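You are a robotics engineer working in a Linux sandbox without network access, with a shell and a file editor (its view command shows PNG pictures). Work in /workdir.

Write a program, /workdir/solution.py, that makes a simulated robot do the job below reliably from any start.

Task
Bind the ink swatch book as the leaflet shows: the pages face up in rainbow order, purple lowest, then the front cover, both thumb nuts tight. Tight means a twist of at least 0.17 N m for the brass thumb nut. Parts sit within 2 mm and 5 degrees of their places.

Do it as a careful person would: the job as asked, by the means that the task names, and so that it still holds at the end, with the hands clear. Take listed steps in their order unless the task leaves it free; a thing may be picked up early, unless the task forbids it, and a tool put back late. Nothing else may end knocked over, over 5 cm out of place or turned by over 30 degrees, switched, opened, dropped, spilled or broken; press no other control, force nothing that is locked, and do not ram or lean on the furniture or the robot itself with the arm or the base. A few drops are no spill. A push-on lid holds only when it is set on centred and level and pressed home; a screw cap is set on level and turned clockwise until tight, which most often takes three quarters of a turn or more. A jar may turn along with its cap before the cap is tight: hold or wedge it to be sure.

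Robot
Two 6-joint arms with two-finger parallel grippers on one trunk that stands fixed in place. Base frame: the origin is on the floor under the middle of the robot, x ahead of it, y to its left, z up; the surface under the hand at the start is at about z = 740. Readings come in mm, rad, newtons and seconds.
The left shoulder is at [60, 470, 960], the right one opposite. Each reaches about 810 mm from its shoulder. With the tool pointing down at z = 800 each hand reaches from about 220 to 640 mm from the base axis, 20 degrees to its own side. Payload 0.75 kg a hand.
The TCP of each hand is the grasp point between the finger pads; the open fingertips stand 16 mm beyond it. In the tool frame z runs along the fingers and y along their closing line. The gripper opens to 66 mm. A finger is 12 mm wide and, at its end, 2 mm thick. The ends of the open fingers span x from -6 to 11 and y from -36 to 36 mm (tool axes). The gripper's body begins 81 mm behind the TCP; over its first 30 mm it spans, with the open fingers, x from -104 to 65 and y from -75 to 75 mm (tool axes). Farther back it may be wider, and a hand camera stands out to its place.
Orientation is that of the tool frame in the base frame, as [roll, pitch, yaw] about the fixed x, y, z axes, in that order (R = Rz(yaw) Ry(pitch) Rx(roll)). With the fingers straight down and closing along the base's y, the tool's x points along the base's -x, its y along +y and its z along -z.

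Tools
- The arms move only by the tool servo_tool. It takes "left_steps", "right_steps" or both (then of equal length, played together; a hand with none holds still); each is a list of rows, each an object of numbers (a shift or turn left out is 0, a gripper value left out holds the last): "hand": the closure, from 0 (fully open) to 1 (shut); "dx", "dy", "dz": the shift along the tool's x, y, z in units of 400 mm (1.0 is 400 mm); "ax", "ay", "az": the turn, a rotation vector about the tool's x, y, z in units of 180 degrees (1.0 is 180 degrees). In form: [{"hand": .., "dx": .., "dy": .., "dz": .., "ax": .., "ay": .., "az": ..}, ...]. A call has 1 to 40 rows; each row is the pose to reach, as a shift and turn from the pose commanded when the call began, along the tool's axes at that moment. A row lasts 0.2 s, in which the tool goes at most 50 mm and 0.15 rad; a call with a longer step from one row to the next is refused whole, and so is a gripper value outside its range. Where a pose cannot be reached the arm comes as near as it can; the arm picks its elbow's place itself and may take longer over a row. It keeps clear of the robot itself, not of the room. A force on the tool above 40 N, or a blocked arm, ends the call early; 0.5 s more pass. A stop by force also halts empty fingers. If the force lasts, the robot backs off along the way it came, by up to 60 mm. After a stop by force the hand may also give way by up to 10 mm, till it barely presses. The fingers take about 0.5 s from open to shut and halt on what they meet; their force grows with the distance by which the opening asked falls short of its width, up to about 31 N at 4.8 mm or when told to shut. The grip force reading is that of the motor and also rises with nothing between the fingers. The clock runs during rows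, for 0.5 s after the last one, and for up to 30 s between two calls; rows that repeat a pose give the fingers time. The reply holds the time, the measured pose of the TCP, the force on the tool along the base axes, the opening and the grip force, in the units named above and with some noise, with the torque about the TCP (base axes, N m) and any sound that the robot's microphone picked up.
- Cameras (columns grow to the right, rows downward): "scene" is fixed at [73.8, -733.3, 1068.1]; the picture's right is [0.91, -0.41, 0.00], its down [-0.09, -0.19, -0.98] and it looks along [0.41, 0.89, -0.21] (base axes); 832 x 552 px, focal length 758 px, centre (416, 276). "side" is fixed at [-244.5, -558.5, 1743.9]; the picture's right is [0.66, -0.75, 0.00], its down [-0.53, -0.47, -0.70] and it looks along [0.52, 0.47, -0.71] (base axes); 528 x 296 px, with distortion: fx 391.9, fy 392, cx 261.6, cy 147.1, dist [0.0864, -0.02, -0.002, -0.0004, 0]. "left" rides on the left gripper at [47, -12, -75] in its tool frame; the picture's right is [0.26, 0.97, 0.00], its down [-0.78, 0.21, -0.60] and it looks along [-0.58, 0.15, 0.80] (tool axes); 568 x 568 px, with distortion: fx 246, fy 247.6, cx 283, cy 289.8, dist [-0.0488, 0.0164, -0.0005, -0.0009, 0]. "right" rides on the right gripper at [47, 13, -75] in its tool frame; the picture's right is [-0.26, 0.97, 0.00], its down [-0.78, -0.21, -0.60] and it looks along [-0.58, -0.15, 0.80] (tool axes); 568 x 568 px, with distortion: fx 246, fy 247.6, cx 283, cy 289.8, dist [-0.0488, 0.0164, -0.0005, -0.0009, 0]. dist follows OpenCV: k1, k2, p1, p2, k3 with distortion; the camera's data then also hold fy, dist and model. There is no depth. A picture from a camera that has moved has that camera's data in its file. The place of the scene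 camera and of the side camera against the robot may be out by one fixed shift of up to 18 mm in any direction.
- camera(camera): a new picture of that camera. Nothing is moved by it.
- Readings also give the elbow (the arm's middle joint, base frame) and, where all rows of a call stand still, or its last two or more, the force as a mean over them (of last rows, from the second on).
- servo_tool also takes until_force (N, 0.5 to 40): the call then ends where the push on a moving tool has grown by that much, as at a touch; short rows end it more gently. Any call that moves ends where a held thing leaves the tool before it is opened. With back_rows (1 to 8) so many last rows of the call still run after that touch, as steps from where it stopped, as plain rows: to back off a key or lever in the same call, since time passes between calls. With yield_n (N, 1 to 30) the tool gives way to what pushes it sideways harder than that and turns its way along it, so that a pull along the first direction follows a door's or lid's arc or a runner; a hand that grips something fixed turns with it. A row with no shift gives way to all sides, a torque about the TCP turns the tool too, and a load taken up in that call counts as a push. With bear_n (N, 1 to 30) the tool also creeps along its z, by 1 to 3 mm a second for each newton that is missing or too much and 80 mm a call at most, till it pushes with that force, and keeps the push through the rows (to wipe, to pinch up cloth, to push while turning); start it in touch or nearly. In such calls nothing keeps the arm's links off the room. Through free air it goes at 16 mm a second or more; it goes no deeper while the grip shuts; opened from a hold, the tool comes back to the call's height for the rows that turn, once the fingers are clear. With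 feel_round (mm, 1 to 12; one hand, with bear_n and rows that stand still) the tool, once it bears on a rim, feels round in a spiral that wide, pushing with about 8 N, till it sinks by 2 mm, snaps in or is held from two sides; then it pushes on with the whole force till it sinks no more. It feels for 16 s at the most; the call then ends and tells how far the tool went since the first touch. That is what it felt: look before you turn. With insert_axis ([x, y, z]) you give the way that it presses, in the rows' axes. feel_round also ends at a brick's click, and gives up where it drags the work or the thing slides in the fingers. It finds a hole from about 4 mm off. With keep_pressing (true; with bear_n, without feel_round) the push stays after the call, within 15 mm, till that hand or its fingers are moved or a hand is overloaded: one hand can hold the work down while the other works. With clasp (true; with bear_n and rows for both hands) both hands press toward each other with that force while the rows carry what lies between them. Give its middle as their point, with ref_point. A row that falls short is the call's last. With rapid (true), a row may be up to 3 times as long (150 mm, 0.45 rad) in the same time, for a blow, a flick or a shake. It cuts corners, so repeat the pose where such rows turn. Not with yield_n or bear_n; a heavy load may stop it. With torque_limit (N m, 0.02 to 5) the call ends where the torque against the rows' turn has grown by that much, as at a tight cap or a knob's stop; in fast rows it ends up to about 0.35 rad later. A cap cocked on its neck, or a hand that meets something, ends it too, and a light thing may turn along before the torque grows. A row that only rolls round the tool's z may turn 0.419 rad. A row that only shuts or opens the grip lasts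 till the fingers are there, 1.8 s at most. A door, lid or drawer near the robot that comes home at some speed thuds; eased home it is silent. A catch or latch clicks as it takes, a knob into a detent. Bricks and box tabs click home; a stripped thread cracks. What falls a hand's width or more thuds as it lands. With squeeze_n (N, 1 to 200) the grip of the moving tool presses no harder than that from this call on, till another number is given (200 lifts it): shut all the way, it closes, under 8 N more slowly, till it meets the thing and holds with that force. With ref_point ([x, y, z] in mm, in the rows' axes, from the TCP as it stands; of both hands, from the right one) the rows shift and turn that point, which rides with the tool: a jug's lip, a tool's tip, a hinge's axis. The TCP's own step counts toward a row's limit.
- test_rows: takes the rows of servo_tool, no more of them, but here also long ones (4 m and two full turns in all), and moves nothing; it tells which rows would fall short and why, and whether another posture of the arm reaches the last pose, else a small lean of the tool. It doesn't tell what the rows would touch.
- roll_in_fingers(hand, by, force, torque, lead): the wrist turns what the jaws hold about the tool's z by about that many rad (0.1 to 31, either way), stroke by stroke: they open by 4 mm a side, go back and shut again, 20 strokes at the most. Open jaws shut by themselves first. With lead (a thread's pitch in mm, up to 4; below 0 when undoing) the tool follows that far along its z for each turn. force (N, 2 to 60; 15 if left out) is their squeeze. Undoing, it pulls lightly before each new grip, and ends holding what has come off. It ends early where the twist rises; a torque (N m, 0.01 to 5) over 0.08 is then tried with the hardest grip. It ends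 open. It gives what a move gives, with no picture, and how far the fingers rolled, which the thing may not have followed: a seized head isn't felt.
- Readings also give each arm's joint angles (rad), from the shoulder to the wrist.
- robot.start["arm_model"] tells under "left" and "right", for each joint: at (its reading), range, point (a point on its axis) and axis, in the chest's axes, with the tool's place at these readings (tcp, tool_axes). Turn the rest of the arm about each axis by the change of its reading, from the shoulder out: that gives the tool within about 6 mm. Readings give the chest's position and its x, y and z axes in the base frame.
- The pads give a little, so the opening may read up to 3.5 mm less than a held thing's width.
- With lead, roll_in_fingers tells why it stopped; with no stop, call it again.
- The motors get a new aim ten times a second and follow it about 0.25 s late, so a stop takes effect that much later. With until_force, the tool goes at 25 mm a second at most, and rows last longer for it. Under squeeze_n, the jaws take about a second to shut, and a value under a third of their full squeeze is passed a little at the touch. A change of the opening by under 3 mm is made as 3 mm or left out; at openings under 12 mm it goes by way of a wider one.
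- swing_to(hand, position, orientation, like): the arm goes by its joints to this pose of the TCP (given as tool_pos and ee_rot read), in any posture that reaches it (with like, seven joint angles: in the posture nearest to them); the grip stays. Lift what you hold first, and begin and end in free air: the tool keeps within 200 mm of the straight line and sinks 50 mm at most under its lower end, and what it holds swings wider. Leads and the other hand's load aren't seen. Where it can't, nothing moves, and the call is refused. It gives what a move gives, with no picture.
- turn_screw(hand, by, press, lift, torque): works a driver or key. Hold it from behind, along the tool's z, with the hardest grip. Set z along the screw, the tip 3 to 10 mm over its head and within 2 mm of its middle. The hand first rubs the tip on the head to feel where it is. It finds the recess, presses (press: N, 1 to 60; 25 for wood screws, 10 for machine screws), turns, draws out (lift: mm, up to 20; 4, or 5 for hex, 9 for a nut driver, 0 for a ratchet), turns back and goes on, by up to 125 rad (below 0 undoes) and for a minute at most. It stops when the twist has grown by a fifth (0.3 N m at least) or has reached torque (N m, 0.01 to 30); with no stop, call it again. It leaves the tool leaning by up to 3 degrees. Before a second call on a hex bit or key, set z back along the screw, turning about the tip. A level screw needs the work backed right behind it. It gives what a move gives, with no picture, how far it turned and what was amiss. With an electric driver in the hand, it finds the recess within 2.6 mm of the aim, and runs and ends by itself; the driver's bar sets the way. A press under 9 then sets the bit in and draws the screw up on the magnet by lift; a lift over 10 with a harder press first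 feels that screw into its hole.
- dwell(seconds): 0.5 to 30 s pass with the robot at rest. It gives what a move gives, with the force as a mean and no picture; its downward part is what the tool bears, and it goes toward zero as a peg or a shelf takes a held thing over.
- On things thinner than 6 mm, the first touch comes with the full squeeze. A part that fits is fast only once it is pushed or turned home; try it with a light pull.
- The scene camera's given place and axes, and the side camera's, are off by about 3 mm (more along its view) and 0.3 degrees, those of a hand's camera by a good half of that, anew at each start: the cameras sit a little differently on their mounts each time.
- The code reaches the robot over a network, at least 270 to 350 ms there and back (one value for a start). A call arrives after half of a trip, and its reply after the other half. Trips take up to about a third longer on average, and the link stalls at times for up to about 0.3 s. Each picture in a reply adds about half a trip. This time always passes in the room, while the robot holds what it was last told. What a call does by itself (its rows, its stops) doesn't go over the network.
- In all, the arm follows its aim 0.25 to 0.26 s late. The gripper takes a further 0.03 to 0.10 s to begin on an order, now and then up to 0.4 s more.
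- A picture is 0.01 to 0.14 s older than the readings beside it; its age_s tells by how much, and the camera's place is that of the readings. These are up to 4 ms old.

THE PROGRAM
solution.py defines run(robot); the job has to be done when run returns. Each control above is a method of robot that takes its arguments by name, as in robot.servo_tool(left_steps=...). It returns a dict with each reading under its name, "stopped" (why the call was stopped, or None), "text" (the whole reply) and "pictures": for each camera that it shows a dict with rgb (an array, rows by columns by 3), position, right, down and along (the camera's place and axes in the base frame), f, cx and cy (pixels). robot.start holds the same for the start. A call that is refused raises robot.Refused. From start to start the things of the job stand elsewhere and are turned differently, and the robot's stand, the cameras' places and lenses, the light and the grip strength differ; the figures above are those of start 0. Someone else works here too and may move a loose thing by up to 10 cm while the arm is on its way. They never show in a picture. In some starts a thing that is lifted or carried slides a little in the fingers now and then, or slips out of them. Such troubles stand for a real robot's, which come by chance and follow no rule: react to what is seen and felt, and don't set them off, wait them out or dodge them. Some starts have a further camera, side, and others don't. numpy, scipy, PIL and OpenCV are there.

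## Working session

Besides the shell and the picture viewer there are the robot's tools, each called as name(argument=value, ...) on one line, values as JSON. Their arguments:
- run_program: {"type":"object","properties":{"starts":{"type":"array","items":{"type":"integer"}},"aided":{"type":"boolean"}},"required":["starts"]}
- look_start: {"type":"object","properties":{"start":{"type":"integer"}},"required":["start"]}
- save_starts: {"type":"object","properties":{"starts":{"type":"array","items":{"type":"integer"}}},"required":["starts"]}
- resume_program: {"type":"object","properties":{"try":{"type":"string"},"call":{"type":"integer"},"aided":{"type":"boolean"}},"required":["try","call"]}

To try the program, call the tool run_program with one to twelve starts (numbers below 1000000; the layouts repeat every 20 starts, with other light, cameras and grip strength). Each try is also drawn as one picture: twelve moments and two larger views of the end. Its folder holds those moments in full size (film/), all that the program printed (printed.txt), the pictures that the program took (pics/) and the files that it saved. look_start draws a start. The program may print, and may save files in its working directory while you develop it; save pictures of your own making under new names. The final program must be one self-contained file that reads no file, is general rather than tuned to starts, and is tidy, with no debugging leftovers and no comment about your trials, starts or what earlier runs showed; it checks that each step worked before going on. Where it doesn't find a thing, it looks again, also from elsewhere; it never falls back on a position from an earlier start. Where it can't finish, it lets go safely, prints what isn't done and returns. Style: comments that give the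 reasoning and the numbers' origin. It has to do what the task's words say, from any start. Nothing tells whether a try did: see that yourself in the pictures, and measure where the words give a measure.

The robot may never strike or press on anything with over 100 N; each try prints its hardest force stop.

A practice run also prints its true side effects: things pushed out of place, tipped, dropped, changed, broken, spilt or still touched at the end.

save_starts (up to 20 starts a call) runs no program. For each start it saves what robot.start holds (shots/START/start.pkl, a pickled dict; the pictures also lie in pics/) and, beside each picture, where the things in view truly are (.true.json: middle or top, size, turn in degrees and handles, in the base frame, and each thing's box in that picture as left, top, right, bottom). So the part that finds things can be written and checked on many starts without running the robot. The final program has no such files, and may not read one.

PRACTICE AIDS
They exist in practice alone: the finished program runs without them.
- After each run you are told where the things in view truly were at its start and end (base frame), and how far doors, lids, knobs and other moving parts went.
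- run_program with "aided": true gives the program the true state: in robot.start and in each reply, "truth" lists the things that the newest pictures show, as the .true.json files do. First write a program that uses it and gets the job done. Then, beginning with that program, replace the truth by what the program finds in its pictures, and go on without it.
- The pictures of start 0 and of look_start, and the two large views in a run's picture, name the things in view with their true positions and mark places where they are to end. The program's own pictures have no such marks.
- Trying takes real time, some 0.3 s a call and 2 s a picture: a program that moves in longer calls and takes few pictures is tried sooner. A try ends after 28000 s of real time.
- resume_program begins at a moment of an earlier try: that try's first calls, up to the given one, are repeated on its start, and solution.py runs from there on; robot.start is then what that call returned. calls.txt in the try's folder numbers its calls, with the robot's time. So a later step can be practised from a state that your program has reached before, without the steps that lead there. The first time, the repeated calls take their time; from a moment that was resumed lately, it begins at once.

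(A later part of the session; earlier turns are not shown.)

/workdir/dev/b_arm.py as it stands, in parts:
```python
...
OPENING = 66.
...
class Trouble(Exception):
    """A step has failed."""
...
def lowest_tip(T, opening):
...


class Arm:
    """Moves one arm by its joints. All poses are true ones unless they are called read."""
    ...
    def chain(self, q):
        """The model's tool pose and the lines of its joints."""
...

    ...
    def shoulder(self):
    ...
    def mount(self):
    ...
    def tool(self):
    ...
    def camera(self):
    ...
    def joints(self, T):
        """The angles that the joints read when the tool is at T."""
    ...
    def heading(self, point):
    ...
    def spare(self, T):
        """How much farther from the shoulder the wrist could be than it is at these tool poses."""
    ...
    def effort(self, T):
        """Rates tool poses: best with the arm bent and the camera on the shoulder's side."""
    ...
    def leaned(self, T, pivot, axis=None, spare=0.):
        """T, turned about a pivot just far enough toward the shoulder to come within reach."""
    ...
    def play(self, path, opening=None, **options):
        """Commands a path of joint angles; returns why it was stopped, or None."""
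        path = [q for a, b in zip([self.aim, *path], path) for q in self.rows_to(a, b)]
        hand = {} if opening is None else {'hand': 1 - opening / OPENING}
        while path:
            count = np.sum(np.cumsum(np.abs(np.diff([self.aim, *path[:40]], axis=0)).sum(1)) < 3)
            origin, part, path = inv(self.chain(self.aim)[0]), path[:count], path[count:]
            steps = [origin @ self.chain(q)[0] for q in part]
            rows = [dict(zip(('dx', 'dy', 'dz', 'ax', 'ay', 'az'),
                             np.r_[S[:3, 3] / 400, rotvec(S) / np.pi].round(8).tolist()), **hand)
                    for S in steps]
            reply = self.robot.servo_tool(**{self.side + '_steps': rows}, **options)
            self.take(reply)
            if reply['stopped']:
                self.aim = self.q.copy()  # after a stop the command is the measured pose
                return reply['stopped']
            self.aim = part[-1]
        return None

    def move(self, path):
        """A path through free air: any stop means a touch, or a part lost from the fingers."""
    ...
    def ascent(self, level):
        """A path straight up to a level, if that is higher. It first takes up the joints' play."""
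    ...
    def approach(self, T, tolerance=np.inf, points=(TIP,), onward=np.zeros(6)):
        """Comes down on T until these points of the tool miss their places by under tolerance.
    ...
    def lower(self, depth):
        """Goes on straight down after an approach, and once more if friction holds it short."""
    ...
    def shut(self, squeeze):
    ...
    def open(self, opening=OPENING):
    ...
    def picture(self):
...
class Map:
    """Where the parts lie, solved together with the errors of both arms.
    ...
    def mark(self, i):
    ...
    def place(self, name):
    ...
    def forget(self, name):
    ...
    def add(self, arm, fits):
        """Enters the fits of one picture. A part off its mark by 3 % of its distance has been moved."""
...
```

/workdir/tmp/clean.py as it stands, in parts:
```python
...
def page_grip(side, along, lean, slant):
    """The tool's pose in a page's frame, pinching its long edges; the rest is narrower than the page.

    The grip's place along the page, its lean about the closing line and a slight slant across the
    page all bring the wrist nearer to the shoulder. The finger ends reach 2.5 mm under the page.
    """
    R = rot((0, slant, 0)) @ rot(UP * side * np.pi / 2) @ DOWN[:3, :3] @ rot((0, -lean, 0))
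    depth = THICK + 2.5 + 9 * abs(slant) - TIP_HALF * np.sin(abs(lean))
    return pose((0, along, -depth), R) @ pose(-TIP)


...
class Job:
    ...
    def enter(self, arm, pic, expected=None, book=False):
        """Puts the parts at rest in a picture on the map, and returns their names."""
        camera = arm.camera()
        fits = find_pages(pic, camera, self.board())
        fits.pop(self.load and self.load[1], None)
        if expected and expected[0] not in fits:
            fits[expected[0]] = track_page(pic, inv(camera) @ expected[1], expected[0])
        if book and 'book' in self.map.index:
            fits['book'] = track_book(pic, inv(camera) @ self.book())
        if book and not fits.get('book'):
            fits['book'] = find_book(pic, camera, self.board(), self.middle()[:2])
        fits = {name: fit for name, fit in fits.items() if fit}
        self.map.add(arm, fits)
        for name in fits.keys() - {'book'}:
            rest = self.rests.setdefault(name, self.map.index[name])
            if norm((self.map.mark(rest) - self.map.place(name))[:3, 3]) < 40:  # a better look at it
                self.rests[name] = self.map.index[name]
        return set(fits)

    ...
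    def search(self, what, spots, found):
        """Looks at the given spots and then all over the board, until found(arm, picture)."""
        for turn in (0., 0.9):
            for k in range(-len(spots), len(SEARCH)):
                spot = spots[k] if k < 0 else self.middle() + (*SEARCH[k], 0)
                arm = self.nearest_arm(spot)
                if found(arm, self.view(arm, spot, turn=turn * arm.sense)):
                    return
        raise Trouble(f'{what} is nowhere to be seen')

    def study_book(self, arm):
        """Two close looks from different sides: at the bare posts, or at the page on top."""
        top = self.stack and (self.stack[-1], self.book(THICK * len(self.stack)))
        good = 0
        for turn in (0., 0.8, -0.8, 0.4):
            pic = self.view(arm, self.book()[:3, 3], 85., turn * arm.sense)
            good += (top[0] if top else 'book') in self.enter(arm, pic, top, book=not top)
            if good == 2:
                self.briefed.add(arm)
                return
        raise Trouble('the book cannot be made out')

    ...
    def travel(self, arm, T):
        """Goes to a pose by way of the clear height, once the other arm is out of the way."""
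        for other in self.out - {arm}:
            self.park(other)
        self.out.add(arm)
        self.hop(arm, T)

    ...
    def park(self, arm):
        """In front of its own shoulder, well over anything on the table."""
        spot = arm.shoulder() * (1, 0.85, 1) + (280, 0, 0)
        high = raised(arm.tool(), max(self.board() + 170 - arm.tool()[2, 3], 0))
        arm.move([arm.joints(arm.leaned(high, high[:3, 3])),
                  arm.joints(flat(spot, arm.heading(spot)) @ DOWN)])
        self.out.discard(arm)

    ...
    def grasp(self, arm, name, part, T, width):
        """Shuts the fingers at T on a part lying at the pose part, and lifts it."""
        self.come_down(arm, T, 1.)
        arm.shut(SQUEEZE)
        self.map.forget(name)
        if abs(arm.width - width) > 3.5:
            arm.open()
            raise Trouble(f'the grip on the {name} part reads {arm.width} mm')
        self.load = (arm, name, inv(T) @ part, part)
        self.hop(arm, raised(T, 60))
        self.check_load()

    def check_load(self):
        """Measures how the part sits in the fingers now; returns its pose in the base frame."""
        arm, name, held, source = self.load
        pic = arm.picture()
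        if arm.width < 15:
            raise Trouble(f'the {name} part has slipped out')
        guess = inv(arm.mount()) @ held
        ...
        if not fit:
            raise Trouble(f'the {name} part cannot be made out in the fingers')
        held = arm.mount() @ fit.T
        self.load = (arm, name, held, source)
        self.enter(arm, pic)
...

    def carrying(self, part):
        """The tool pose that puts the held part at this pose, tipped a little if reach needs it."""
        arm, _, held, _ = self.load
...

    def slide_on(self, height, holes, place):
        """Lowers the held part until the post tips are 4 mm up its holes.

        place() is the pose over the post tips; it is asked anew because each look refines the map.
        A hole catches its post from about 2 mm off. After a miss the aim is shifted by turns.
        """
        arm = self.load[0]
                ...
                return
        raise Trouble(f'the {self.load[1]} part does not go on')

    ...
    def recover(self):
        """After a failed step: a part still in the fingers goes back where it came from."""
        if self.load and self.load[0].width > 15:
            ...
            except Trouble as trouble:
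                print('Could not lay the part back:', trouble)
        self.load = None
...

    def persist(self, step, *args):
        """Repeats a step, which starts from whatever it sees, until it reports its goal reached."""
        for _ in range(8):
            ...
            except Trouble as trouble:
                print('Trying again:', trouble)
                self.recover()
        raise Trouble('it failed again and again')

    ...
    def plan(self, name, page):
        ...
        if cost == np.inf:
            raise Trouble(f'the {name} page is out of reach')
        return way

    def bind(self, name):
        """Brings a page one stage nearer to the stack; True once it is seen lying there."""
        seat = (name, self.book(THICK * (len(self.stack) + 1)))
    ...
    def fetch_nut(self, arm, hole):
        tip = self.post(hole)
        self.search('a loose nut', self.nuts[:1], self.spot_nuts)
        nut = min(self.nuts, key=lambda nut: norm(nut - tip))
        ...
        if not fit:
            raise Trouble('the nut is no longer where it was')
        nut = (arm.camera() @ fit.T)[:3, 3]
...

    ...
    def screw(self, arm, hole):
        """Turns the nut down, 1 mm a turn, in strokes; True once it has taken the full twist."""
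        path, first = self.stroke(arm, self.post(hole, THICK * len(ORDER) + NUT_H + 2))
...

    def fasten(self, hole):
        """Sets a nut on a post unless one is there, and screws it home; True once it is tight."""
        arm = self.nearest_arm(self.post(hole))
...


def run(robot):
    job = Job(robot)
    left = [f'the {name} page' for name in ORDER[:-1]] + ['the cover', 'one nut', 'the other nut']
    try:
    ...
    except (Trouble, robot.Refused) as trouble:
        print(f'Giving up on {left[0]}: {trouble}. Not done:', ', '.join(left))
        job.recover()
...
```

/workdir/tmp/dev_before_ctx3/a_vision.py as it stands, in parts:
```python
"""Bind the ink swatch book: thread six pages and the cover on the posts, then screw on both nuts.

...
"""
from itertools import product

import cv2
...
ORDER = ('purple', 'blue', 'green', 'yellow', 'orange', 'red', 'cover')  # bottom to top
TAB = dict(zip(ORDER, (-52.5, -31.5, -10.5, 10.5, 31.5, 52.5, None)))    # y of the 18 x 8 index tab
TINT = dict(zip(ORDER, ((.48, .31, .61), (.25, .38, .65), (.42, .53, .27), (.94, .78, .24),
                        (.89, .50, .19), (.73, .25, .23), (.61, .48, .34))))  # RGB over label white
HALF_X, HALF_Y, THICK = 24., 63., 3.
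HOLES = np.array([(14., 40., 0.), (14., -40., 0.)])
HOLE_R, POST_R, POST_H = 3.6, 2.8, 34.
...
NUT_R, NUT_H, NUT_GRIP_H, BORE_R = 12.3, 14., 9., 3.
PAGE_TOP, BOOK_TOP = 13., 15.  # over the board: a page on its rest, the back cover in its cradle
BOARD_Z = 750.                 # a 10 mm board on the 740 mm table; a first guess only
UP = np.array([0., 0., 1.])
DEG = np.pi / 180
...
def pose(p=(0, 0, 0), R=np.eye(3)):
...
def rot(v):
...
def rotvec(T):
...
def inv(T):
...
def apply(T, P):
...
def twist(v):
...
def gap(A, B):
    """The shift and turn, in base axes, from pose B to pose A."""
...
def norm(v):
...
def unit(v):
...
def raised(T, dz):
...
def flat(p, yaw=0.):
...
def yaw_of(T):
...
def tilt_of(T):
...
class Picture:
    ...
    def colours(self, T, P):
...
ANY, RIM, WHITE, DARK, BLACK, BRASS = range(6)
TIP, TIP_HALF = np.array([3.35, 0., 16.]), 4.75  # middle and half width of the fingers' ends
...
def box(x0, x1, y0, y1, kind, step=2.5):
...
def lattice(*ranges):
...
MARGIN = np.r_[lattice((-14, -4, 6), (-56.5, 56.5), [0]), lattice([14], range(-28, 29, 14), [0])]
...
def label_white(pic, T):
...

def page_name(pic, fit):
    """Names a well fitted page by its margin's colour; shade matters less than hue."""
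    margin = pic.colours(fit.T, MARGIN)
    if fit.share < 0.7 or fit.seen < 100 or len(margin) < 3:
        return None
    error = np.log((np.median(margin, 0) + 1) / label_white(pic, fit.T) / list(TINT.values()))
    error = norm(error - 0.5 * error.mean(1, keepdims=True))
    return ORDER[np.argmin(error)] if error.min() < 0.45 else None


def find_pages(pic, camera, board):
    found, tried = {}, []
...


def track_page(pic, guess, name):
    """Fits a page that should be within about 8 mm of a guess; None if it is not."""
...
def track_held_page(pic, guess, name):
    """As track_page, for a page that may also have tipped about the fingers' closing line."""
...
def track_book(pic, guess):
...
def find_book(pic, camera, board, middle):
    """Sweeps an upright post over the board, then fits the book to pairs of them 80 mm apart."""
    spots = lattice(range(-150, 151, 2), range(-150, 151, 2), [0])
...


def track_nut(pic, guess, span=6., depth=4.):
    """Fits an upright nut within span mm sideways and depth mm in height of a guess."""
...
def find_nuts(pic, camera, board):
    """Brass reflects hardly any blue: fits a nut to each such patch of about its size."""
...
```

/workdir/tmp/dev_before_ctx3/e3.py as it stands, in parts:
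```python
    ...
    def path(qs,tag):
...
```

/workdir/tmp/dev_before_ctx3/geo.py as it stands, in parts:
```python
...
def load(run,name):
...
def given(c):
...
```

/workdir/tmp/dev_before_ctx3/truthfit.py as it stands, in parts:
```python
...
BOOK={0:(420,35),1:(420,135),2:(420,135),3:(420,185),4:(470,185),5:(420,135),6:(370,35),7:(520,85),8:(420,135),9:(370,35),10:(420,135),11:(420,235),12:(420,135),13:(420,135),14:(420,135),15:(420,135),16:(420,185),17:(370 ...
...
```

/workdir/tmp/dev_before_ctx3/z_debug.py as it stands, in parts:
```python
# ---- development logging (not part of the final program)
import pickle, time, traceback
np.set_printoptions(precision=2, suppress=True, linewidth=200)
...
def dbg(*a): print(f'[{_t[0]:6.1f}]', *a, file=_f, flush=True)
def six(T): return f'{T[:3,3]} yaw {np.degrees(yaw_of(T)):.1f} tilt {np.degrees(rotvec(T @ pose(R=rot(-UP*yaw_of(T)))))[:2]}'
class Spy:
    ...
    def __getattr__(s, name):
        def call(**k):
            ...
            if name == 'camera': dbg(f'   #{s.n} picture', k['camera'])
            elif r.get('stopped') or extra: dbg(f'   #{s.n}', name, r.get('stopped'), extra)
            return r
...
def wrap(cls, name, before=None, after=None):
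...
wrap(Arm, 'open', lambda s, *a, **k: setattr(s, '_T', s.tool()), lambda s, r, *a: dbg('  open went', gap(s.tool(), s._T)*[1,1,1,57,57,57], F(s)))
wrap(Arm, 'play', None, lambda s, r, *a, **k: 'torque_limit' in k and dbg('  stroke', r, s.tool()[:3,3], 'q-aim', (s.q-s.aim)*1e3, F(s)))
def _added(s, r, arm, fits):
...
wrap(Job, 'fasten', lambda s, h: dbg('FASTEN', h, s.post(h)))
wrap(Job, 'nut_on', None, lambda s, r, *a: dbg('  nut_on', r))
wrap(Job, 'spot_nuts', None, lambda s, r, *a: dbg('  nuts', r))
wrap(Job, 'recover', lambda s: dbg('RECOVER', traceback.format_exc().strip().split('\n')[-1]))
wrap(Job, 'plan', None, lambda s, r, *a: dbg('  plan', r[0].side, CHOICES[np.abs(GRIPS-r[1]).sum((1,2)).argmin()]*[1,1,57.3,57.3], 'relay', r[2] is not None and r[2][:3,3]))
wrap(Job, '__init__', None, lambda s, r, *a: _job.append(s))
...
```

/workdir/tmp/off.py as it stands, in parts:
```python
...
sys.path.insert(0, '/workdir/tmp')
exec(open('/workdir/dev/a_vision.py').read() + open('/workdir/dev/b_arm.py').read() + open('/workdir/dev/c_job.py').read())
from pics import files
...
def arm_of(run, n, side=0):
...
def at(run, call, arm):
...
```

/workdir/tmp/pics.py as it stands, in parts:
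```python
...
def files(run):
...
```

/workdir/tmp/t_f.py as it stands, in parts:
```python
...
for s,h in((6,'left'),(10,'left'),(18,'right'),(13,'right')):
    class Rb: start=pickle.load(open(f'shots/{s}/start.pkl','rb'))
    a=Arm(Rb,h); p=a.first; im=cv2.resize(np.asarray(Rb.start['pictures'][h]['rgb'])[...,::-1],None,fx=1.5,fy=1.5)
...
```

```bash
cd /workdir && python3 - <<'EOF'
p='dev/b_arm.py'; s=open(p).read()
a=s.index('        while path:'); b=s.index('            rows = [dict(zip(')
s=s[:a]+'''        while path:
            origin = inv(self.chain(self.aim)[0])
            steps = list(takewhile(lambda S: norm(rotvec(S)) < 2.7,  # less than half a turn in a call
                                   (origin @ self.chain(q)[0] for q in path[:40])))
'''+s[b:]
s=s.replace("            self.aim = part[-1]\n","            self.aim, path = path[len(steps) - 1], path[len(steps):]\n")
open(p,'w').write(s)
p='dev/a_vision.py'; s=open(p).read()
s=s.replace("from itertools import product\n","from itertools import product, takewhile\n")
open(p,'w').write(s)
EOF
cat > tmp/t2.py <<'EOF'
exec(open('tmp/off.py').read())
import collections
# gather margin colours of all pages in all pictures of runs, named by order of appearance / best guess
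out=[]
def page_name(pic, fit, _o=page_name):
    n=_o(pic,fit)
    if n: out.append((n,(np.median(pic.colours(fit.T, MARGIN),0)+1)/label_white(pic,fit.T),norm(fit.T[:3,3])))
    return n
for run,n in (('009_start1',85),('009_start7',None)):
    sts=sorted(glob.glob(f'runs/{run}/state*.pkl'),key=lambda f:int(f.split('state')[1][:-4])); n=int(sts[-1].split('state')[1][:-4])
    for c,f in files(run).items():
        arm,st=arm_of(run,n,0 if 'left' in f else 1)
        pic=at(run,c,arm); find_pages(pic,arm.camera(),755)
pickle.dump(out,open('tmp/cols2.pkl','wb'))
cols=pickle.load(open('tmp/cols.pkl','rb'))
for k in ORDER:
    A=np.array(cols[k]); print(k,'far',len(A),A.mean(0),A.min(0),A.max(0))
    B=np.array([np.r_[c,d] for n,c,d in out if n==k])
    if len(B): print('   run',len(B),B.mean(0),B.min(0),B.max(0))
for n,c,d in out:
    if n in('yellow','orange'): print(n,c,round(d))
EOF
time python3 tmp/t2.py
```

```text
purple far 29 [0.48 0.31 0.61] [0.42 0.27 0.57] [0.6  0.43 0.75]
   run 8 [  0.43   0.32   0.54 175.44] [  0.38   0.24   0.45 107.62] [  0.47   0.46   0.6  292.72]
blue far 14 [0.25 0.38 0.65] [0.22 0.35 0.62] [0.32 0.42 0.7 ]
   run 3 [  0.21   0.32   0.61 119.23] [ 0.2   0.29  0.56 97.99] [  0.23   0.35   0.64 142.92]
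green far 29 [0.42 0.53 0.27] [0.37 0.47 0.22] [0.58 0.7  0.35]
   run 7 [  0.38   0.49   0.25 174.21] [  0.36   0.46   0.23 102.14] [  0.42   0.52   0.27 277.85]
yellow far 18 [0.94 0.78 0.24] [0.89 0.71 0.19] [0.98 0.85 0.33]
   run 23 [  0.89   0.72   0.21 158.48] [ 0.75  0.61  0.16 91.33] [  1.     0.91   0.28 211.71]
orange far 20 [0.89 0.5  0.19] [0.81 0.45 0.14] [0.98 0.55 0.21]
   run 35 [  0.82   0.47   0.17 224.35] [ 0.73  0.41  0.14 93.53] [  0.91   0.58   0.23 315.8 ]
red far 14 [0.73 0.25 0.23] [0.68 0.21 0.19] [0.82 0.29 0.27]
   run 14 [  0.75   0.25   0.24 217.92] [  0.66   0.21   0.19 169.16] [  0.88   0.3    0.29 288.07]
cover far 17 [0.61 0.48 0.34] [0.57 0.44 0.3 ] [0.66 0.51 0.38]
   run 84 [  0.67   0.52   0.38 246.02] [  0.56   0.42   0.29 148.37] [  1.03   0.8    0.58 553.39]
orange [0.81 0.45 0.17] 310
orange [0.83 0.47 0.19] 301
orange [0.86 0.46 0.17] 316
orange [0.75 0.41 0.15] 287
orange [0.74 0.41 0.15] 274
orange [0.77 0.42 0.15] 292
orange [0.8  0.42 0.16] 298
orange [0.77 0.41 0.14] 302
yellow [0.93 0.77 0.23] 114
orange [0.79 0.43 0.14] 277
orange [0.87 0.48 0.17] 267
orange [0.73 0.58 0.17] 94
orange [0.73 0.58 0.17] 94
orange [0.73 0.58 0.17] 94
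yellow [0.92 0.75 0.23] 200
yellow [1.   0.91 0.28] 114
orange [0.79 0.42 0.14] 275
yellow [0.81 0.65 0.18] 93
orange [0.86 0.47 0.17] 268
yellow [0.78 0.62 0.17] 92
yellow [0.78 0.62 0.17] 92
orange [0.84 0.44 0.15] 280
yellow [0.75 0.61 0.16] 91
yellow [0.75 0.61 0.16] 91
orange [0.86 0.47 0.17] 271
orange [0.82 0.44 0.15] 283
yellow [0.78 0.62 0.17] 91
orange [0.86 0.48 0.18] 273
yellow [0.91 0.74 0.21] 133
orange [0.78 0.42 0.15] 290
yellow [0.89 0.71 0.21] 158
yellow [0.85 0.67 0.17] 153
orange [0.87 0.48 0.21] 135
yellow [0.91 0.73 0.22] 192
orange [0.8  0.43 0.17] 273
yellow [0.94 0.76 0.23] 212
orange [0.87 0.49 0.21] 133
yellow [0.9  0.72 0.19] 197
yellow [0.95 0.78 0.23] 204
orange [0.8  0.45 0.17] 273
orange [0.91 0.51 0.23] 131
yellow [0.89 0.72 0.19] 196
yellow [0.99 0.81 0.24] 210
orange [0.82 0.44 0.17] 275
orange [0.88 0.49 0.21] 131
yellow [0.88 0.7  0.19] 196
yellow [0.96 0.79 0.24] 210
orange [0.81 0.45 0.17] 273
orange [0.87 0.49 0.22] 131
yellow [0.88 0.7  0.19] 196
yellow [1.   0.82 0.24] 210
orange [0.85 0.45 0.17] 274
orange [0.87 0.49 0.21] 131
orange [0.88 0.48 0.2 ] 141
orange [0.83 0.45 0.17] 119
orange [0.87 0.47 0.17] 169
orange [0.85 0.47 0.18] 118
yellow [0.95 0.8  0.24] 199
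real	0m26.907s
user	0m40.030s
sys	0m0.364s
```

```bash
cd /workdir && python3 - <<'EOF'
p='dev/a_vision.py'; s=open(p).read()
a=s.index('def page_name('); b=s.index('def find_pages(')
s=s[:a]+'''def page_name(pic, fit):
    """Names a well fitted page by its margin's hue; the nearest two hues are 0.18 apart."""
    margin = pic.colours(fit.T, MARGIN)
    if fit.share < 0.7 or fit.seen < 100 or len(margin) < 3:
        return None
    error = norm(unit(np.median(margin, 0) / label_white(pic, fit.T)) - unit(list(TINT.values())))
    return ORDER[np.argmin(error)] if error.min() < 0.2 else None


'''+s[b:]
open(p,'w').write(s)
import pickle,numpy as np
exec(s)
cols=pickle.load(open('tmp/cols.pkl','rb')); out=pickle.load(open('tmp/cols2.pkl','rb'))
D=[(k,c) for k in cols for c in cols[k]]+[(n,c) for n,c,d in out]
for k in ORDER:
    E=np.array([norm(unit(c)-unit(list(TINT.values()))) for n,c in D if n==k]); i=ORDER.index(k)
    print(k,E[:,i].max().round(3),(np.delete(E,i,1).min(1)-E[:,i]).min().round(3), np.sort(E[:,i])[-4:].round(2))
EOF
```

```text
purple 0.23 0.033 [0.04 0.05 0.23 0.23]
blue 0.068 0.176 [0.04 0.05 0.06 0.07]
green 0.046 0.168 [0.03 0.03 0.03 0.05]
yellow 0.063 0.104 [0.04 0.04 0.04 0.06]
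orange 0.157 -0.133 [0.04 0.16 0.16 0.16]
red 0.041 0.164 [0.03 0.03 0.04 0.04]
cover 0.04 0.161 [0.04 0.04 0.04 0.04]
```

```bash
cd /workdir && sed -i 's/if error.min() < 0.2 else None/if error.min() < 0.13 else None/' dev/a_vision.py && cat > dev/c_job.py <<'EOF'


# ------------------------------------------------------------------------------------- the grips
DOWN = pose(R=np.diag([1., -1., -1.]))
NUT_WAIST = -UP * NUT_GRIP_H / 2                       # the middle of the knurl
NUT_SEAT = np.array([2.8, 0., TIP[2] - NUT_GRIP_H / 2])  # its place in the tool: amid the pads
NUT_OPENING = 44.


def page_grip(side, along, lean, slant):
    """The tool's pose in a page's frame, pinching its long edges; the rest is narrower than the page.

    The grip's place along the page, its lean about the closing line and a slight slant across the
    page all bring the wrist nearer to the shoulder. The finger ends reach 1.5 mm under the page.
    """
    R = rot((0, slant, 0)) @ rot(UP * side * np.pi / 2) @ DOWN[:3, :3] @ rot((0, -lean, 0))
    depth = THICK + 1.5 + 15 * abs(slant) - TIP_HALF * np.sin(abs(lean))
    return pose((0, along, -depth), R) @ pose(-TIP)


# A lean to the camera's side may be 30 degrees before the gripper's body comes near the posts.
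CHOICES = lattice((1, -1), range(-48, 49, 4), np.arange(-15, 31, 3) * DEG, np.array([0, -6, 6]) * DEG)
GRIPS = np.array([page_grip(*choice) for choice in CHOICES])
AWKWARD = ((CHOICES[:, 1:] / (45, 28 * DEG, 6 * DEG)) ** 2).sum(1)
# A page may be laid on a rest askew and off its middle, as long as the rest bears its centre.
ON_REST = [(flat(rot(UP * turn) @ (0, shift, 0), turn), abs(turn) + abs(shift) / 40)
           for turn, shift in lattice(np.array([0, -20, 20]) * DEG, (0, -12, 12))]


def nut_grip(arm, top, turn=0., lean=0.):
    """The tool's pose round a nut, leaning by at least lean, or as far as a well bent arm needs."""
    waist = top + NUT_WAIST
    T = flat(waist, arm.heading(waist) - turn) @ DOWN @ pose(R=rot((0, -lean, 0))) @ pose(-NUT_SEAT)
    return arm.leaned(T, waist, T[:3, 1], spare=11.)


def lean_of(T):
    return np.pi - tilt_of(T)


def footprint(T, width, opening):
    """Points under the fingers' ends on their way from an opening to a width, for any tool poses."""
    side = np.linspace(width / 2 + 2, opening / 2 + 4, 3)
    points = lattice((-8, 0, 8), np.r_[side, -side], [0]) + TIP
    return points @ np.swapaxes(T[..., :3, :3], -1, -2) + T[..., None, :3, 3]


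# --------------------------------------------------------------------------------------- the job
CLEAR = 100.  # TCP over the board while travelling: posts 49, fingers and nut 22, the arm's sag 16
SQUEEZE = 12.  # holds a page firmly; a harder pinch levers it out of level
TWIST = 0.27   # well over the 0.17 N m asked, as the reading holds 0.04 of friction, and noise
SEARCH = [(0, 0), (-40, 130), (-40, -130), (-90, 0), (50, 0), (0, 250), (0, -250), (50, 130), (50, -130),
          (-130, 190), (-130, -190), (-160, 60), (-160, -60)]
RETRIES = [(0, 0), (1.3, 0), (-1.3, 0), (0, 1.3), (0, -1.3), (0, 0)]  # aims round the posts


class Job:
    def __init__(self, robot):
        self.arms = [Arm(robot, side) for side in ('left', 'right')]
        self.map = Map(self.arms)
        self.rests = {}        # by name, the mark where each page was found: its rest
        self.stack = []        # names of the pages on the posts
        self.nuts = []         # where loose nuts were seen
        self.out = set(self.arms)  # arms that are not parked
        self.briefed = set()   # arms that have seen the book from close by
        self.load = None       # (arm, name, its pose in the tool, where it came from)
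        for arm in self.arms:
            self.enter(arm, arm.first)

    # What is known
    def board(self):
        tops = [self.map.marks[i][2] for i in self.rests.values()]
        return np.median(tops) - PAGE_TOP if tops else BOARD_Z

    def middle(self):
        if 'book' in self.map.index:
            return self.book()[:3, 3]
        places = ([self.map.marks[i][:3] for i in self.rests.values()]
                  or [arm.first.given[:3, 3] for arm in self.arms])
        return np.r_[(np.min(places, 0) + np.max(places, 0))[:2] / 2, self.board() + BOOK_TOP]

    def book(self, height=0.):
        x, y, _, yaw = self.map.marks[self.map.index['book']]
        return flat((x, y, self.board() + BOOK_TOP + height), yaw)

    def pages(self):
        return {name: self.map.place(name) for name in ORDER if name in self.map.index}

    def ground(self, points, lifted):
        """How high the board, or what lies on it, comes at these points, once a part is lifted."""
        boxes = [(self.book(THICK * len(self.stack)), 31, 70)]
        boxes += [(raised(self.map.mark(i), -THICK), 10, 30) for i in self.rests.values()]
        boxes += [(pose(nut), NUT_R, NUT_R) for nut in self.nuts if nut is not lifted]
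        for name, T in self.pages().items():
            if name is not lifted:
                boxes += [(T, HALF_X, HALF_Y)] + [(T @ pose((-28, y, 0)), 4, 9) for y in [TAB[name]] if y]
        height = np.full(points.shape[:-1], self.board())
        for T, *half in boxes:
            over = (np.abs(apply(inv(T), points)[..., :2]) < np.add(half, 1.5)).all(-1)
            height[over] = np.maximum(height[over], T[2, 3])
        return height.max(-1)

    def nearest_arm(self, point):
        return min(self.arms, key=lambda arm: norm(arm.shoulder() - point))

    # Looking
    def enter(self, arm, pic, expected=None, book=False):
        """Puts the parts at rest in a picture on the map, and returns their names."""
        camera = arm.camera()
        fits = find_pages(pic, camera, self.board())
        fits.pop(self.load and self.load[1], None)
        if expected and expected[0] not in fits:
            fits[expected[0]] = track_page(pic, inv(camera) @ expected[1], expected[0])
        if book and 'book' in self.map.index:
            fits['book'] = track_book(pic, inv(camera) @ self.book())
        if book and not fits.get('book'):
            fits['book'] = find_book(pic, camera, self.board(), self.middle()[:2])
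        fits = {name: fit for name, fit in fits.items() if fit}
        self.map.add(arm, fits)
        for name in fits.keys() - {'book'}:
            rest = self.rests.setdefault(name, self.map.index[name])
            if norm(gap(self.map.mark(rest), self.map.place(name)) * (1, 1, 1, 0, 0, 100)) < 25:
                self.rests[name] = self.map.index[name]  # a better look at it
        return set(fits)

    def view(self, arm, point, distance=120., turn=0.):
        T = flat(point, arm.heading(point) - turn) @ DOWN @ pose((0, 0, -distance))
        self.travel(arm, arm.leaned(T, point, spare=5.))
        return arm.picture()

    def search(self, what, spots, found):
        """Looks at the given spots and then all over the board, until found(arm, picture)."""
        for turn in (0., 0.9):
            for k in range(-len(spots), len(SEARCH)):
                spot = spots[k] if k < 0 else self.middle() + (*SEARCH[k], 0)
                arm = self.nearest_arm(spot)
                if found(arm, self.view(arm, spot, turn=turn * arm.sense)):
                    return
        raise Trouble(f'{what} is nowhere to be seen')

    def study_book(self, arm):
        """Two close looks from different sides: at the bare posts, or at the page on top."""
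        top = self.stack and (self.stack[-1], self.book(THICK * len(self.stack)))
        good = 0
        for turn in (0., 0.8, -0.8, 0.4):
            pic = self.view(arm, self.book()[:3, 3], 85., turn * arm.sense)
            good += (top[0] if top else 'book') in self.enter(arm, pic, top, book=not top)
            if good == 2:
                self.briefed.add(arm)
                return
        raise Trouble('the book cannot be made out')

    # Moving
    def travel(self, arm, T):
        """Goes to a pose by way of the clear height, once the other arm is out of the way."""
        for other in self.out - {arm}:
            self.park(other)
        self.out.add(arm)
        level = self.board() + CLEAR

        def above(T):
            T = raised(T, max(level - T[2, 3], 0))
            return arm.joints(arm.leaned(T, T[:3, 3]))
        arm.move(arm.ascent(level - 25) + [above(arm.tool()), above(T)] + [arm.joints(T)] * 2)

    def park(self, arm):
        """In front of its own shoulder, well over anything on the table."""
        spot = arm.shoulder() * (1, 0.85, 1) + (280, 0, 0)
        high = raised(arm.tool(), max(self.board() + 170 - arm.tool()[2, 3], 0))
        arm.move(arm.ascent(self.board() + 75) + [arm.joints(arm.leaned(high, high[:3, 3])),
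                                                  arm.joints(flat(spot, arm.heading(spot)) @ DOWN)])
        self.out.discard(arm)

    def come_down(self, arm, T, opening, lifted):
        """Approaches a pose next to the work, then sinks the last 4 mm, or as far as there is room."""
        floor = self.ground(footprint(T, arm.width, opening), lifted)
        T = raised(T, max(floor - lowest_tip(T, arm.width), 0))
        arm.approach(raised(T, 4), 1.)
        arm.lower(arm.tool()[2, 3] - T[2, 3])

    # Handling any part
    def grasp(self, arm, name, part, T, width):
        """Shuts the fingers at T on a part lying at the pose part, and lifts it."""
        self.come_down(arm, T, width, name)
        arm.shut(SQUEEZE)
        self.map.forget(name)
        if abs(arm.width - width) > 3.5:
            raise Trouble(f'the grip on the {name} part reads {arm.width} mm')
        self.load = (arm, name, inv(T) @ part, part)
        arm.move(arm.ascent(T[2, 3] + 45))
        self.check_load()

    def check_load(self):
        """Measures how the part sits in the fingers now; returns its pose in the base frame."""
        arm, name, held, source = self.load
        pic = arm.picture()
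        if arm.width < 15:
            raise Trouble(f'the {name} part has slipped out')
        guess = inv(arm.mount()) @ held
        fit = track_nut(pic, guess, 4., 3.) if name == 'nut' else track_held_page(pic, guess, name)
        if not fit:
            raise Trouble(f'the {name} part cannot be made out in the fingers')
        held = arm.mount() @ fit.T
        self.load = (arm, name, held, source)
        self.enter(arm, pic)
        return arm.tool() @ held

    def carrying(self, part):
        """The tool pose that puts the held part at this pose, tipped a little if reach needs it."""
        arm, _, held, _ = self.load
        return arm.leaned(part @ inv(held), part[:3, 3])

    def slide_on(self, height, holes, place):
        """Lowers the held part until the post tips are 4 mm up its holes.

        place() is the pose over the post tips; it is asked anew because each look refines the map.
        A hole catches its post from about 2 mm off. After a miss the aim is shifted by turns.
        """
        arm = self.load[0]
        self.travel(arm, self.carrying(raised(place(), height + 35)))
        for aside in RETRIES:
            aim = pose((*aside, height))
            arm.approach(self.carrying(raised(aim @ place(), 13)))
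            self.check_load()
            arm.approach(self.carrying(raised(aim @ place(), 2.5)), 0.55, apply(self.load[2], holes))
            tips = place()[2, 3]
            arm.lower(apply(arm.tool() @ self.load[2], holes)[:, 2].max() - tips + 7)
            if apply(self.check_load(), holes)[:, 2].max() < tips - 3.5:
                return
        raise Trouble(f'the {self.load[1]} part does not go on')

    def put_down(self, part):
        """Lays the held part at a pose, or lets it go just above where it would not get there level."""
        arm = self.load[0]
        T = self.carrying(raised(part, 1))
        self.travel(arm, raised(T, 45))
        arm.approach(raised(T, 20))
        self.come_down(arm, T, OPENING, None)
        self.release()

    def release(self, opening=OPENING):
        arm, self.load = self.load[0], None
        arm.open(opening)

    def recover(self):
        """After a failed step: a part still in the fingers goes back where it came from."""
        if self.load and self.load[0].width > 15:
            try:
                self.put_down(self.load[3])
            except Trouble as trouble:
                print('Could not lay the part back:', trouble)
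        self.load = None
        self.briefed.clear()
        for arm in self.out:
            arm.open()

    def persist(self, step, *args):
        """Repeats a step, which starts from whatever it sees, until it reports its goal reached."""
        for _ in range(8):
            try:
                if step(*args):
                    return
            except Trouble as trouble:
                print('Trying again:', trouble)
                self.recover()
        raise Trouble('it failed again and again')

    # The pages
    def grip_costs(self, name, page):
        """By arm and grip, how awkward it is to take a page from a pose or lay it there."""
        T = page @ GRIPS
        blocked = self.ground(footprint(T, 2 * HALF_X, OPENING), name) - (page[2, 3] - THICK)
        # Where the finger ends cannot pass under the page, they have to stand square on the ground.
        cost = 3 * np.clip(blocked - 1.5, 0, 3) + (blocked > -4) * 10 * (CHOICES[:, 2] ** 2 + abs(CHOICES[:, 3]))
        if TAB[name] is not None:
            cost[np.abs(CHOICES[:, 1] - TAB[name]) < 20] = np.inf
        return np.array([cost + arm.effort(T) for arm in self.arms])

    def plan(self, name, page):
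        """Arm, grip and, if the posts are too far for a handy grip, a rest to hand the page over on."""
        take = AWKWARD + self.grip_costs(name, page)
        thread = np.array([arm.effort(self.book(POST_H + THICK) @ GRIPS) for arm in self.arms])
        ways = [(take + thread, None)]
        for rest, (offset, odd) in product(map(self.map.mark, self.rests.values()), ON_REST):
            stop = rest @ offset
            if (self.ground(apply(stop, box(-32, 24, -63, 63, ANY, 6)[:, :3]), name) < stop[2, 3] - 1.5
                    and ways[0][0].min() > 1.5):
                lay = self.grip_costs(name, stop)
                ways.append((take + lay + (AWKWARD + lay + thread).min() + odd + 0.8, stop))
        cost, stop = min(ways, key=lambda way: way[0].min())
        if cost.min() == np.inf:
            raise Trouble(f'the {name} page is out of reach')
        a, g = np.unravel_index(cost.argmin(), cost.shape)
        return self.arms[a], GRIPS[g], stop

    def bind(self, name):
        """Brings a page one stage nearer to the stack; True once it is seen lying there."""
        seat = (name, self.book(THICK * (len(self.stack) + 1)))
        if name not in self.map.index:
            spots = [self.map.latest[name][:3, 3]] if name in self.map.latest else []
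            self.search(f'the {name} page', spots, lambda arm, pic: name in self.enter(arm, pic))
        page = self.map.place(name)
        # The holes have 0.8 mm of play; a page that is 2.5 mm off is not on the posts.
        if norm(apply(page, HOLES) - apply(seat[1], HOLES)).max() < 2.5:
            self.stack.append(name)
            return True
        arm, grip, stop = self.plan(name, page)
        if stop is None and arm not in self.briefed:
            self.study_book(arm)
            page = self.map.place(name)
        self.travel(arm, arm.leaned(raised(page @ grip, 45), page[:3, 3]))
        arm.approach(arm.leaned(raised(page @ grip, 22), page[:3, 3]))
        if name not in self.enter(arm, arm.picture(), (name, page)):
            self.map.forget(name)
            return False
        page, planned = self.map.place(name), page
        if norm(apply(page, HOLES) - apply(planned, HOLES)).max() > 12:
            return False
        self.grasp(arm, name, page, arm.leaned(page @ grip, page[:3, 3]), 2 * HALF_X)
        if stop is not None:
            self.put_down(stop)
            seat = (name, stop)
        else:
            self.slide_on(THICK, HOLES - UP * THICK, lambda: self.book(POST_H))
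            # The finger ends would land on the stack before the page does: it drops the last bit.
            room = min(lowest_tip(arm.tool(), arm.width), (arm.tool() @ self.load[2])[2, 3] - THICK)
            arm.lower(room - (seat[1][2, 3] - THICK) - 1.2)
            self.release()
        arm.move(arm.ascent(arm.tool()[2, 3] + 45))
        self.enter(arm, arm.picture(), seat)
        return False

    # The nuts
    def post(self, hole, height=POST_H):
        return apply(self.book(height), hole)

    def seat(self, hole):
        """Where a nut's top is when it is screwed home; it starts 6.5 mm higher."""
        return self.post(hole, THICK * len(ORDER) + NUT_H)

    def nut_on(self, arm, hole):
        """Where the top of the nut on this post is seen, or None."""
        pic = arm.picture()
        fit = track_nut(pic, inv(arm.camera()) @ pose(self.seat(hole) + 3.5 * UP), 3., 4.)
        return fit and (arm.camera() @ fit.T)[:3, 3]

    def spot_nuts(self, arm, pic):
        self.enter(arm, pic)
        found = [(arm.camera() @ fit.T)[:3, 3] for fit in find_nuts(pic, arm.camera(), self.board())]
        self.nuts = [nut for nut in found if nut[2] < self.board() + NUT_H + 8]
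        return self.nuts

    def fetch_nut(self, arm, hole):
        tip = self.post(hole)
        self.search('a loose nut', self.nuts[:1], self.spot_nuts)
        nut = min(self.nuts, key=lambda nut: norm(nut - tip))
        self.nuts = [other for other in self.nuts if other is not nut]
        lean = lean_of(nut_grip(arm, tip + NUT_H * UP))
        turn = min(np.array([0, 1, -1, 2, -2, 3, -3]) * 0.45, key=lambda turn: self.ground(
            footprint(nut_grip(arm, nut, turn, lean), 2 * NUT_R, NUT_OPENING), None))
        self.travel(arm, raised(nut_grip(arm, nut, turn, lean), 50))
        arm.open(NUT_OPENING)
        arm.approach(raised(nut_grip(arm, nut, turn, lean), 24))
        pic = arm.picture()
        self.enter(arm, pic)
        fit = track_nut(pic, inv(arm.camera()) @ pose(nut))
        if not fit:
            self.nuts = [nut]
            raise Trouble('the nut is no longer where it was')
        nut = (arm.camera() @ fit.T)[:3, 3]
        self.grasp(arm, 'nut', flat(nut, arm.heading(nut) - turn), nut_grip(arm, nut, turn, lean), 2 * NUT_R)
        self.slide_on(NUT_H, [-UP * NUT_H], lambda: flat(self.post(hole), arm.heading(tip)))
        self.release(NUT_OPENING)

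    def stroke(self, arm, top):
        """The tool poses of one clockwise stroke round a post, slow enough to stop in time.

        Where the tool has to lean to get there, it swings round the post's axis for as far as
        the lean has to grow by 3.5 degrees at most, which the pads give way to.
        """
        lean = lean_of(nut_grip(arm, top))
        half = min(np.arccos(lean / (lean + 3.5 * DEG)), 52 * DEG)
        return [nut_grip(arm, top, turn) for turn in np.arange(-half, half, 0.05)]

    def tighten(self, arm, path):
        """Turns on in small steps, reading the twist at rest after each; True once it is enough."""
        for q in path:
            arm.move([q] * 3)
            if arm.moment[2] > TWIST:
                return True
        return False

    def screw(self, arm, hole):
        """Turns the nut down, 1 mm a turn, in strokes; True once it has taken the full twist."""
        axis = self.seat(hole) + 2 * UP  # the fingers keep 7 mm clear of the cover
        arm.open(NUT_OPENING)
        home, turned = False, 0.
        while turned < 10 * 2 * np.pi:  # 6.5 turns are due
            poses = self.stroke(arm, axis)
            path = np.array([arm.joints(T) for T in poses])
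            arm.approach(poses[0], 1., onward=path[6] - path[0])
            turned += 0.05 * len(path)
            top = self.nut_on(arm, hole)
            if top is None:
                raise Trouble('the nut is not to be seen on its post')
            axis[:2] += 0.6 * (top - axis)[:2]
            if norm((apply(arm.tool(), NUT_SEAT) - top)[:2]) > 2:
                continue
            arm.shut(2 * SQUEEZE if home else SQUEEZE)
            if abs(arm.width - 2 * NUT_R) > 3.5:
                raise Trouble('the fingers have missed the nut')
            path = path[1:] + arm.aim - path[0]
            tight = home and self.tighten(arm, path)
            stopped = home or arm.play(path, torque_limit=0.15)
            arm.open(NUT_OPENING)
            if tight:
                return True
            home = stopped and top[2] < self.seat(hole)[2] + 1.5
        return False

    def fasten(self, hole):
        """Sets a nut on a post unless one is there, and screws it home; True once it is tight."""
        arm = self.nearest_arm(self.post(hole))
        self.travel(arm, raised(nut_grip(arm, self.post(hole)), 50))
        if self.nut_on(arm, hole) is None:
            self.fetch_nut(arm, hole)
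            return False
        tight = self.screw(arm, hole)
        arm.move(arm.ascent(self.seat(hole)[2] + 40))
        top = self.nut_on(arm, hole)
        return tight and top is not None and top[2] < self.seat(hole)[2] + 1.2


def run(robot):
    job = Job(robot)
    left = [f'the {name} page' for name in ORDER[:-1]] + ['the cover', 'one nut', 'the other nut']
    try:
        job.search('the book', [], lambda arm, pic: 'book' in job.enter(arm, pic, book=True))
        for step, what in [(job.bind, name) for name in ORDER] + [(job.fasten, hole) for hole in HOLES]:
            job.persist(step, what)
            print('Done:', left.pop(0))
    except (Trouble, robot.Refused) as trouble:
        print(f'Giving up on {left[0]}: {trouble}. Not done:', ', '.join(left))
        job.recover()
    for arm in job.arms:
        job.park(arm)
EOF
python3 - <<'EOF'
p='/workdir/dev/z_debug.py'; s=open(p).read()
s=s.replace("wrap(Job, 'nut_on', None, lambda s, r, *a: dbg('  nut_on', r))","wrap(Job, 'nut_on', None, lambda s, r, arm, hole: dbg('  nut_on', r is not None and (r - s.seat(hole), 'in tool', apply(inv(arm.tool()), r + NUT_WAIST) - NUT_SEAT)))")
s=s.replace("wrap(Arm, 'play', None, lambda s, r, *a, **k: 'torque_limit' in k and dbg('  stroke', r,","wrap(Arm, 'play', None, lambda s, r, *a, **k: ('torque_limit' in k or sys._getframe(3).f_code.co_name == 'tighten') and dbg('  stroke', r and r[:20],")
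s=s.replace("import pickle, time, traceback","import pickle, time, traceback, sys")
s=s.replace("'relay', r[2] is not None and r[2][:3,3]","'relay', r[2] is not None and six(r[2])")
s=s.replace("elif r.get('stopped') or extra: dbg(f'   #{s.n}', name, r.get('stopped'), extra)","elif r.get('stopped') or extra: dbg(f'   #{s.n}', name, extra)")
open(p,'w').write(s)
EOF
cat > tmp/t_plan.py <<'EOF'
import sys,time,pickle; sys.path.insert(0,'dev')
exec(open('tmp/off.py').read())
from truthfit import BOOK
LAY=dict(purple=(0,-190),blue=(88,190),green=(-88,-190),yellow=(-88,190),orange=(88,-190),red=(0,190),cover=(92,0))
seen=set()
for s in range(20):
    if BOOK[s] in seen: continue
    seen.add(BOOK[s])
    class Rb: start=pickle.load(open(f'shots/{s}/start.pkl','rb'))
    j=Job.__new__(Job); j.arms=[Arm(Rb,h) for h in('left','right')]; j.map=m=Map(j.arms); j.rests={}; j.stack=[]; j.nuts=[]; j.load=None
    for a in j.arms: a.error[1]=float(sys.argv[1])*DEG
    def put(n,T): m.index[n]=len(m.marks); m.marks.append(np.r_[T[:3,3],yaw_of(T)]); m.latest[n]=T
    for n,p in LAY.items(): put(n,flat((*np.add(BOOK[s],p),763))); j.rests[n]=m.index[n]
    put('book',flat((*BOOK[s],765)))
    print('layout',s,BOOK[s],'nut leans',[ (round(lean_of(nut_grip(a,j.seat(h)+2*UP))/DEG,1),len(j.stroke(a,j.seat(h)+2*UP))) for h in HOLES for a in [j.nearest_arm(j.post(h))]])
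    t0=time.time()
    for n in ORDER:
        txt=''
        for _ in range(4):
            try: a,g,stop=j.plan(n,m.place(n))
            except Trouble as t: txt+=str(t); break
            c=CHOICES[np.abs(GRIPS-g).sum((1,2)).argmin()]*[1,1,57.3,57.3]
            txt+=f' {a.side[0]}{c.round().astype(int).tolist()} sp{a.spare(m.place(n)@g):.0f}/{a.spare((j.book(37) if stop is None else stop)@g):.0f}'
            if stop is None: break
            txt+=f' -> {(stop[:2,3]-BOOK[s]).round()} {yaw_of(stop)/DEG:.0f} |'; put(n,stop)
        if '->' in txt or 'reach' in txt or abs(c[1])>24: print('   ',n,txt)
        j.stack.append(n); put(n,j.book(3*len(j.stack)))
    print('    t',round(time.time()-t0,1))
EOF
python3 tmp/t_plan.py 0; python3 tmp/t_plan.py -3 | grep -A8 -E 'layout (7|18)'
```

```text
layout 0 (420, 35) nut leans [(np.float64(0.0), 37), (np.float64(4.5), 37)]
    t 0.5
layout 1 (420, 135) nut leans [(np.float64(0.0), 37), (np.float64(0.0), 37)]
    orange  r[-1, -4, 12, 0] sp15/137 -> [ -88. -190.] 0 | l[1, 8, 3, 0] sp19/112
    t 1.7
layout 3 (420, 185) nut leans [(np.float64(0.0), 37), (np.float64(0.0), 37)]
    t 0.5
layout 4 (470, 185) nut leans [(np.float64(0.0), 37), (np.float64(0.0), 37)]
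    orange  r[-1, -32, 27, -6] sp9/140 -> [ -88. -190.] 0 | l[1, 0, 0, 0] sp19/92
    t 1.7
layout 6 (370, 35) nut leans [(np.float64(0.0), 37), (np.float64(0.0), 37)]
    t 0.5
layout 7 (520, 85) nut leans [(np.float64(1.7), 37), (np.float64(15.4), 25)]
    purple  r[-1, -4, 9, 0] sp30/16 -> [  -4. -179.] 20 | l[1, 48, 30, 0] sp11/80
    orange  r[-1, -24, 24, -6] sp9/126 -> [ -92. -179.] 20 | l[1, 8, 24, 0] sp12/50
    cover  l[1, 36, 27, -6] sp4/87
    t 4.6
layout 11 (420, 235) nut leans [(np.float64(0.0), 37), (np.float64(0.0), 37)]
    t 0.5
layout 18 (520, 135) nut leans [(np.float64(0.0), 37), (np.float64(6.6), 35)]
    purple  l[1, 36, 30, -6] sp8/114
    orange  r[-1, -44, 30, -6] sp1/150 -> [ -88. -190.] 0 | l[1, 8, 21, 0] sp18/69
    t 3.6
layout 19 (470, 35) nut leans [(np.float64(0.0), 37), (np.float64(13.4), 27)]
    green  r[-1, -32, 18, 0] sp206/15
    cover  l[1, 32, 30, 0] sp9/88
    t 2.2
layout 7 (520, 85) nut leans [(np.float64(1.7), 37), (np.float64(15.4), 25)]
    purple  r[-1, -8, 9, 0] sp28/12 -> [  -4. -179.] 20 | l[1, 48, 30, 0] sp3/80
    green  l[1, 32, 30, 0] sp11/72
    orange  r[-1, -32, 24, -6] sp5/121 -> [ -92. -179.] 20 | l[1, 8, 27, 0] sp14/55
    cover  l[1, 40, 30, -6] sp1/93
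    t 4.4
layout 11 (420, 235) nut leans [(np.float64(0.0), 37), (np.float64(0.0), 37)]
    t 0.4
layout 18 (520, 135) nut leans [(np.float64(0.0), 37), (np.float64(6.6), 35)]
    purple  l[1, 44, 30, -6] sp6/117
    orange the orange page is out of reach
    t 3.4
layout 19 (470, 35) nut leans [(np.float64(0.0), 37), (np.float64(13.4), 27)]
    green  r[-1, -32, 18, 0] sp201/15
    cover  l[1, 40, 30, 0] sp6/93
    t 2.1
```

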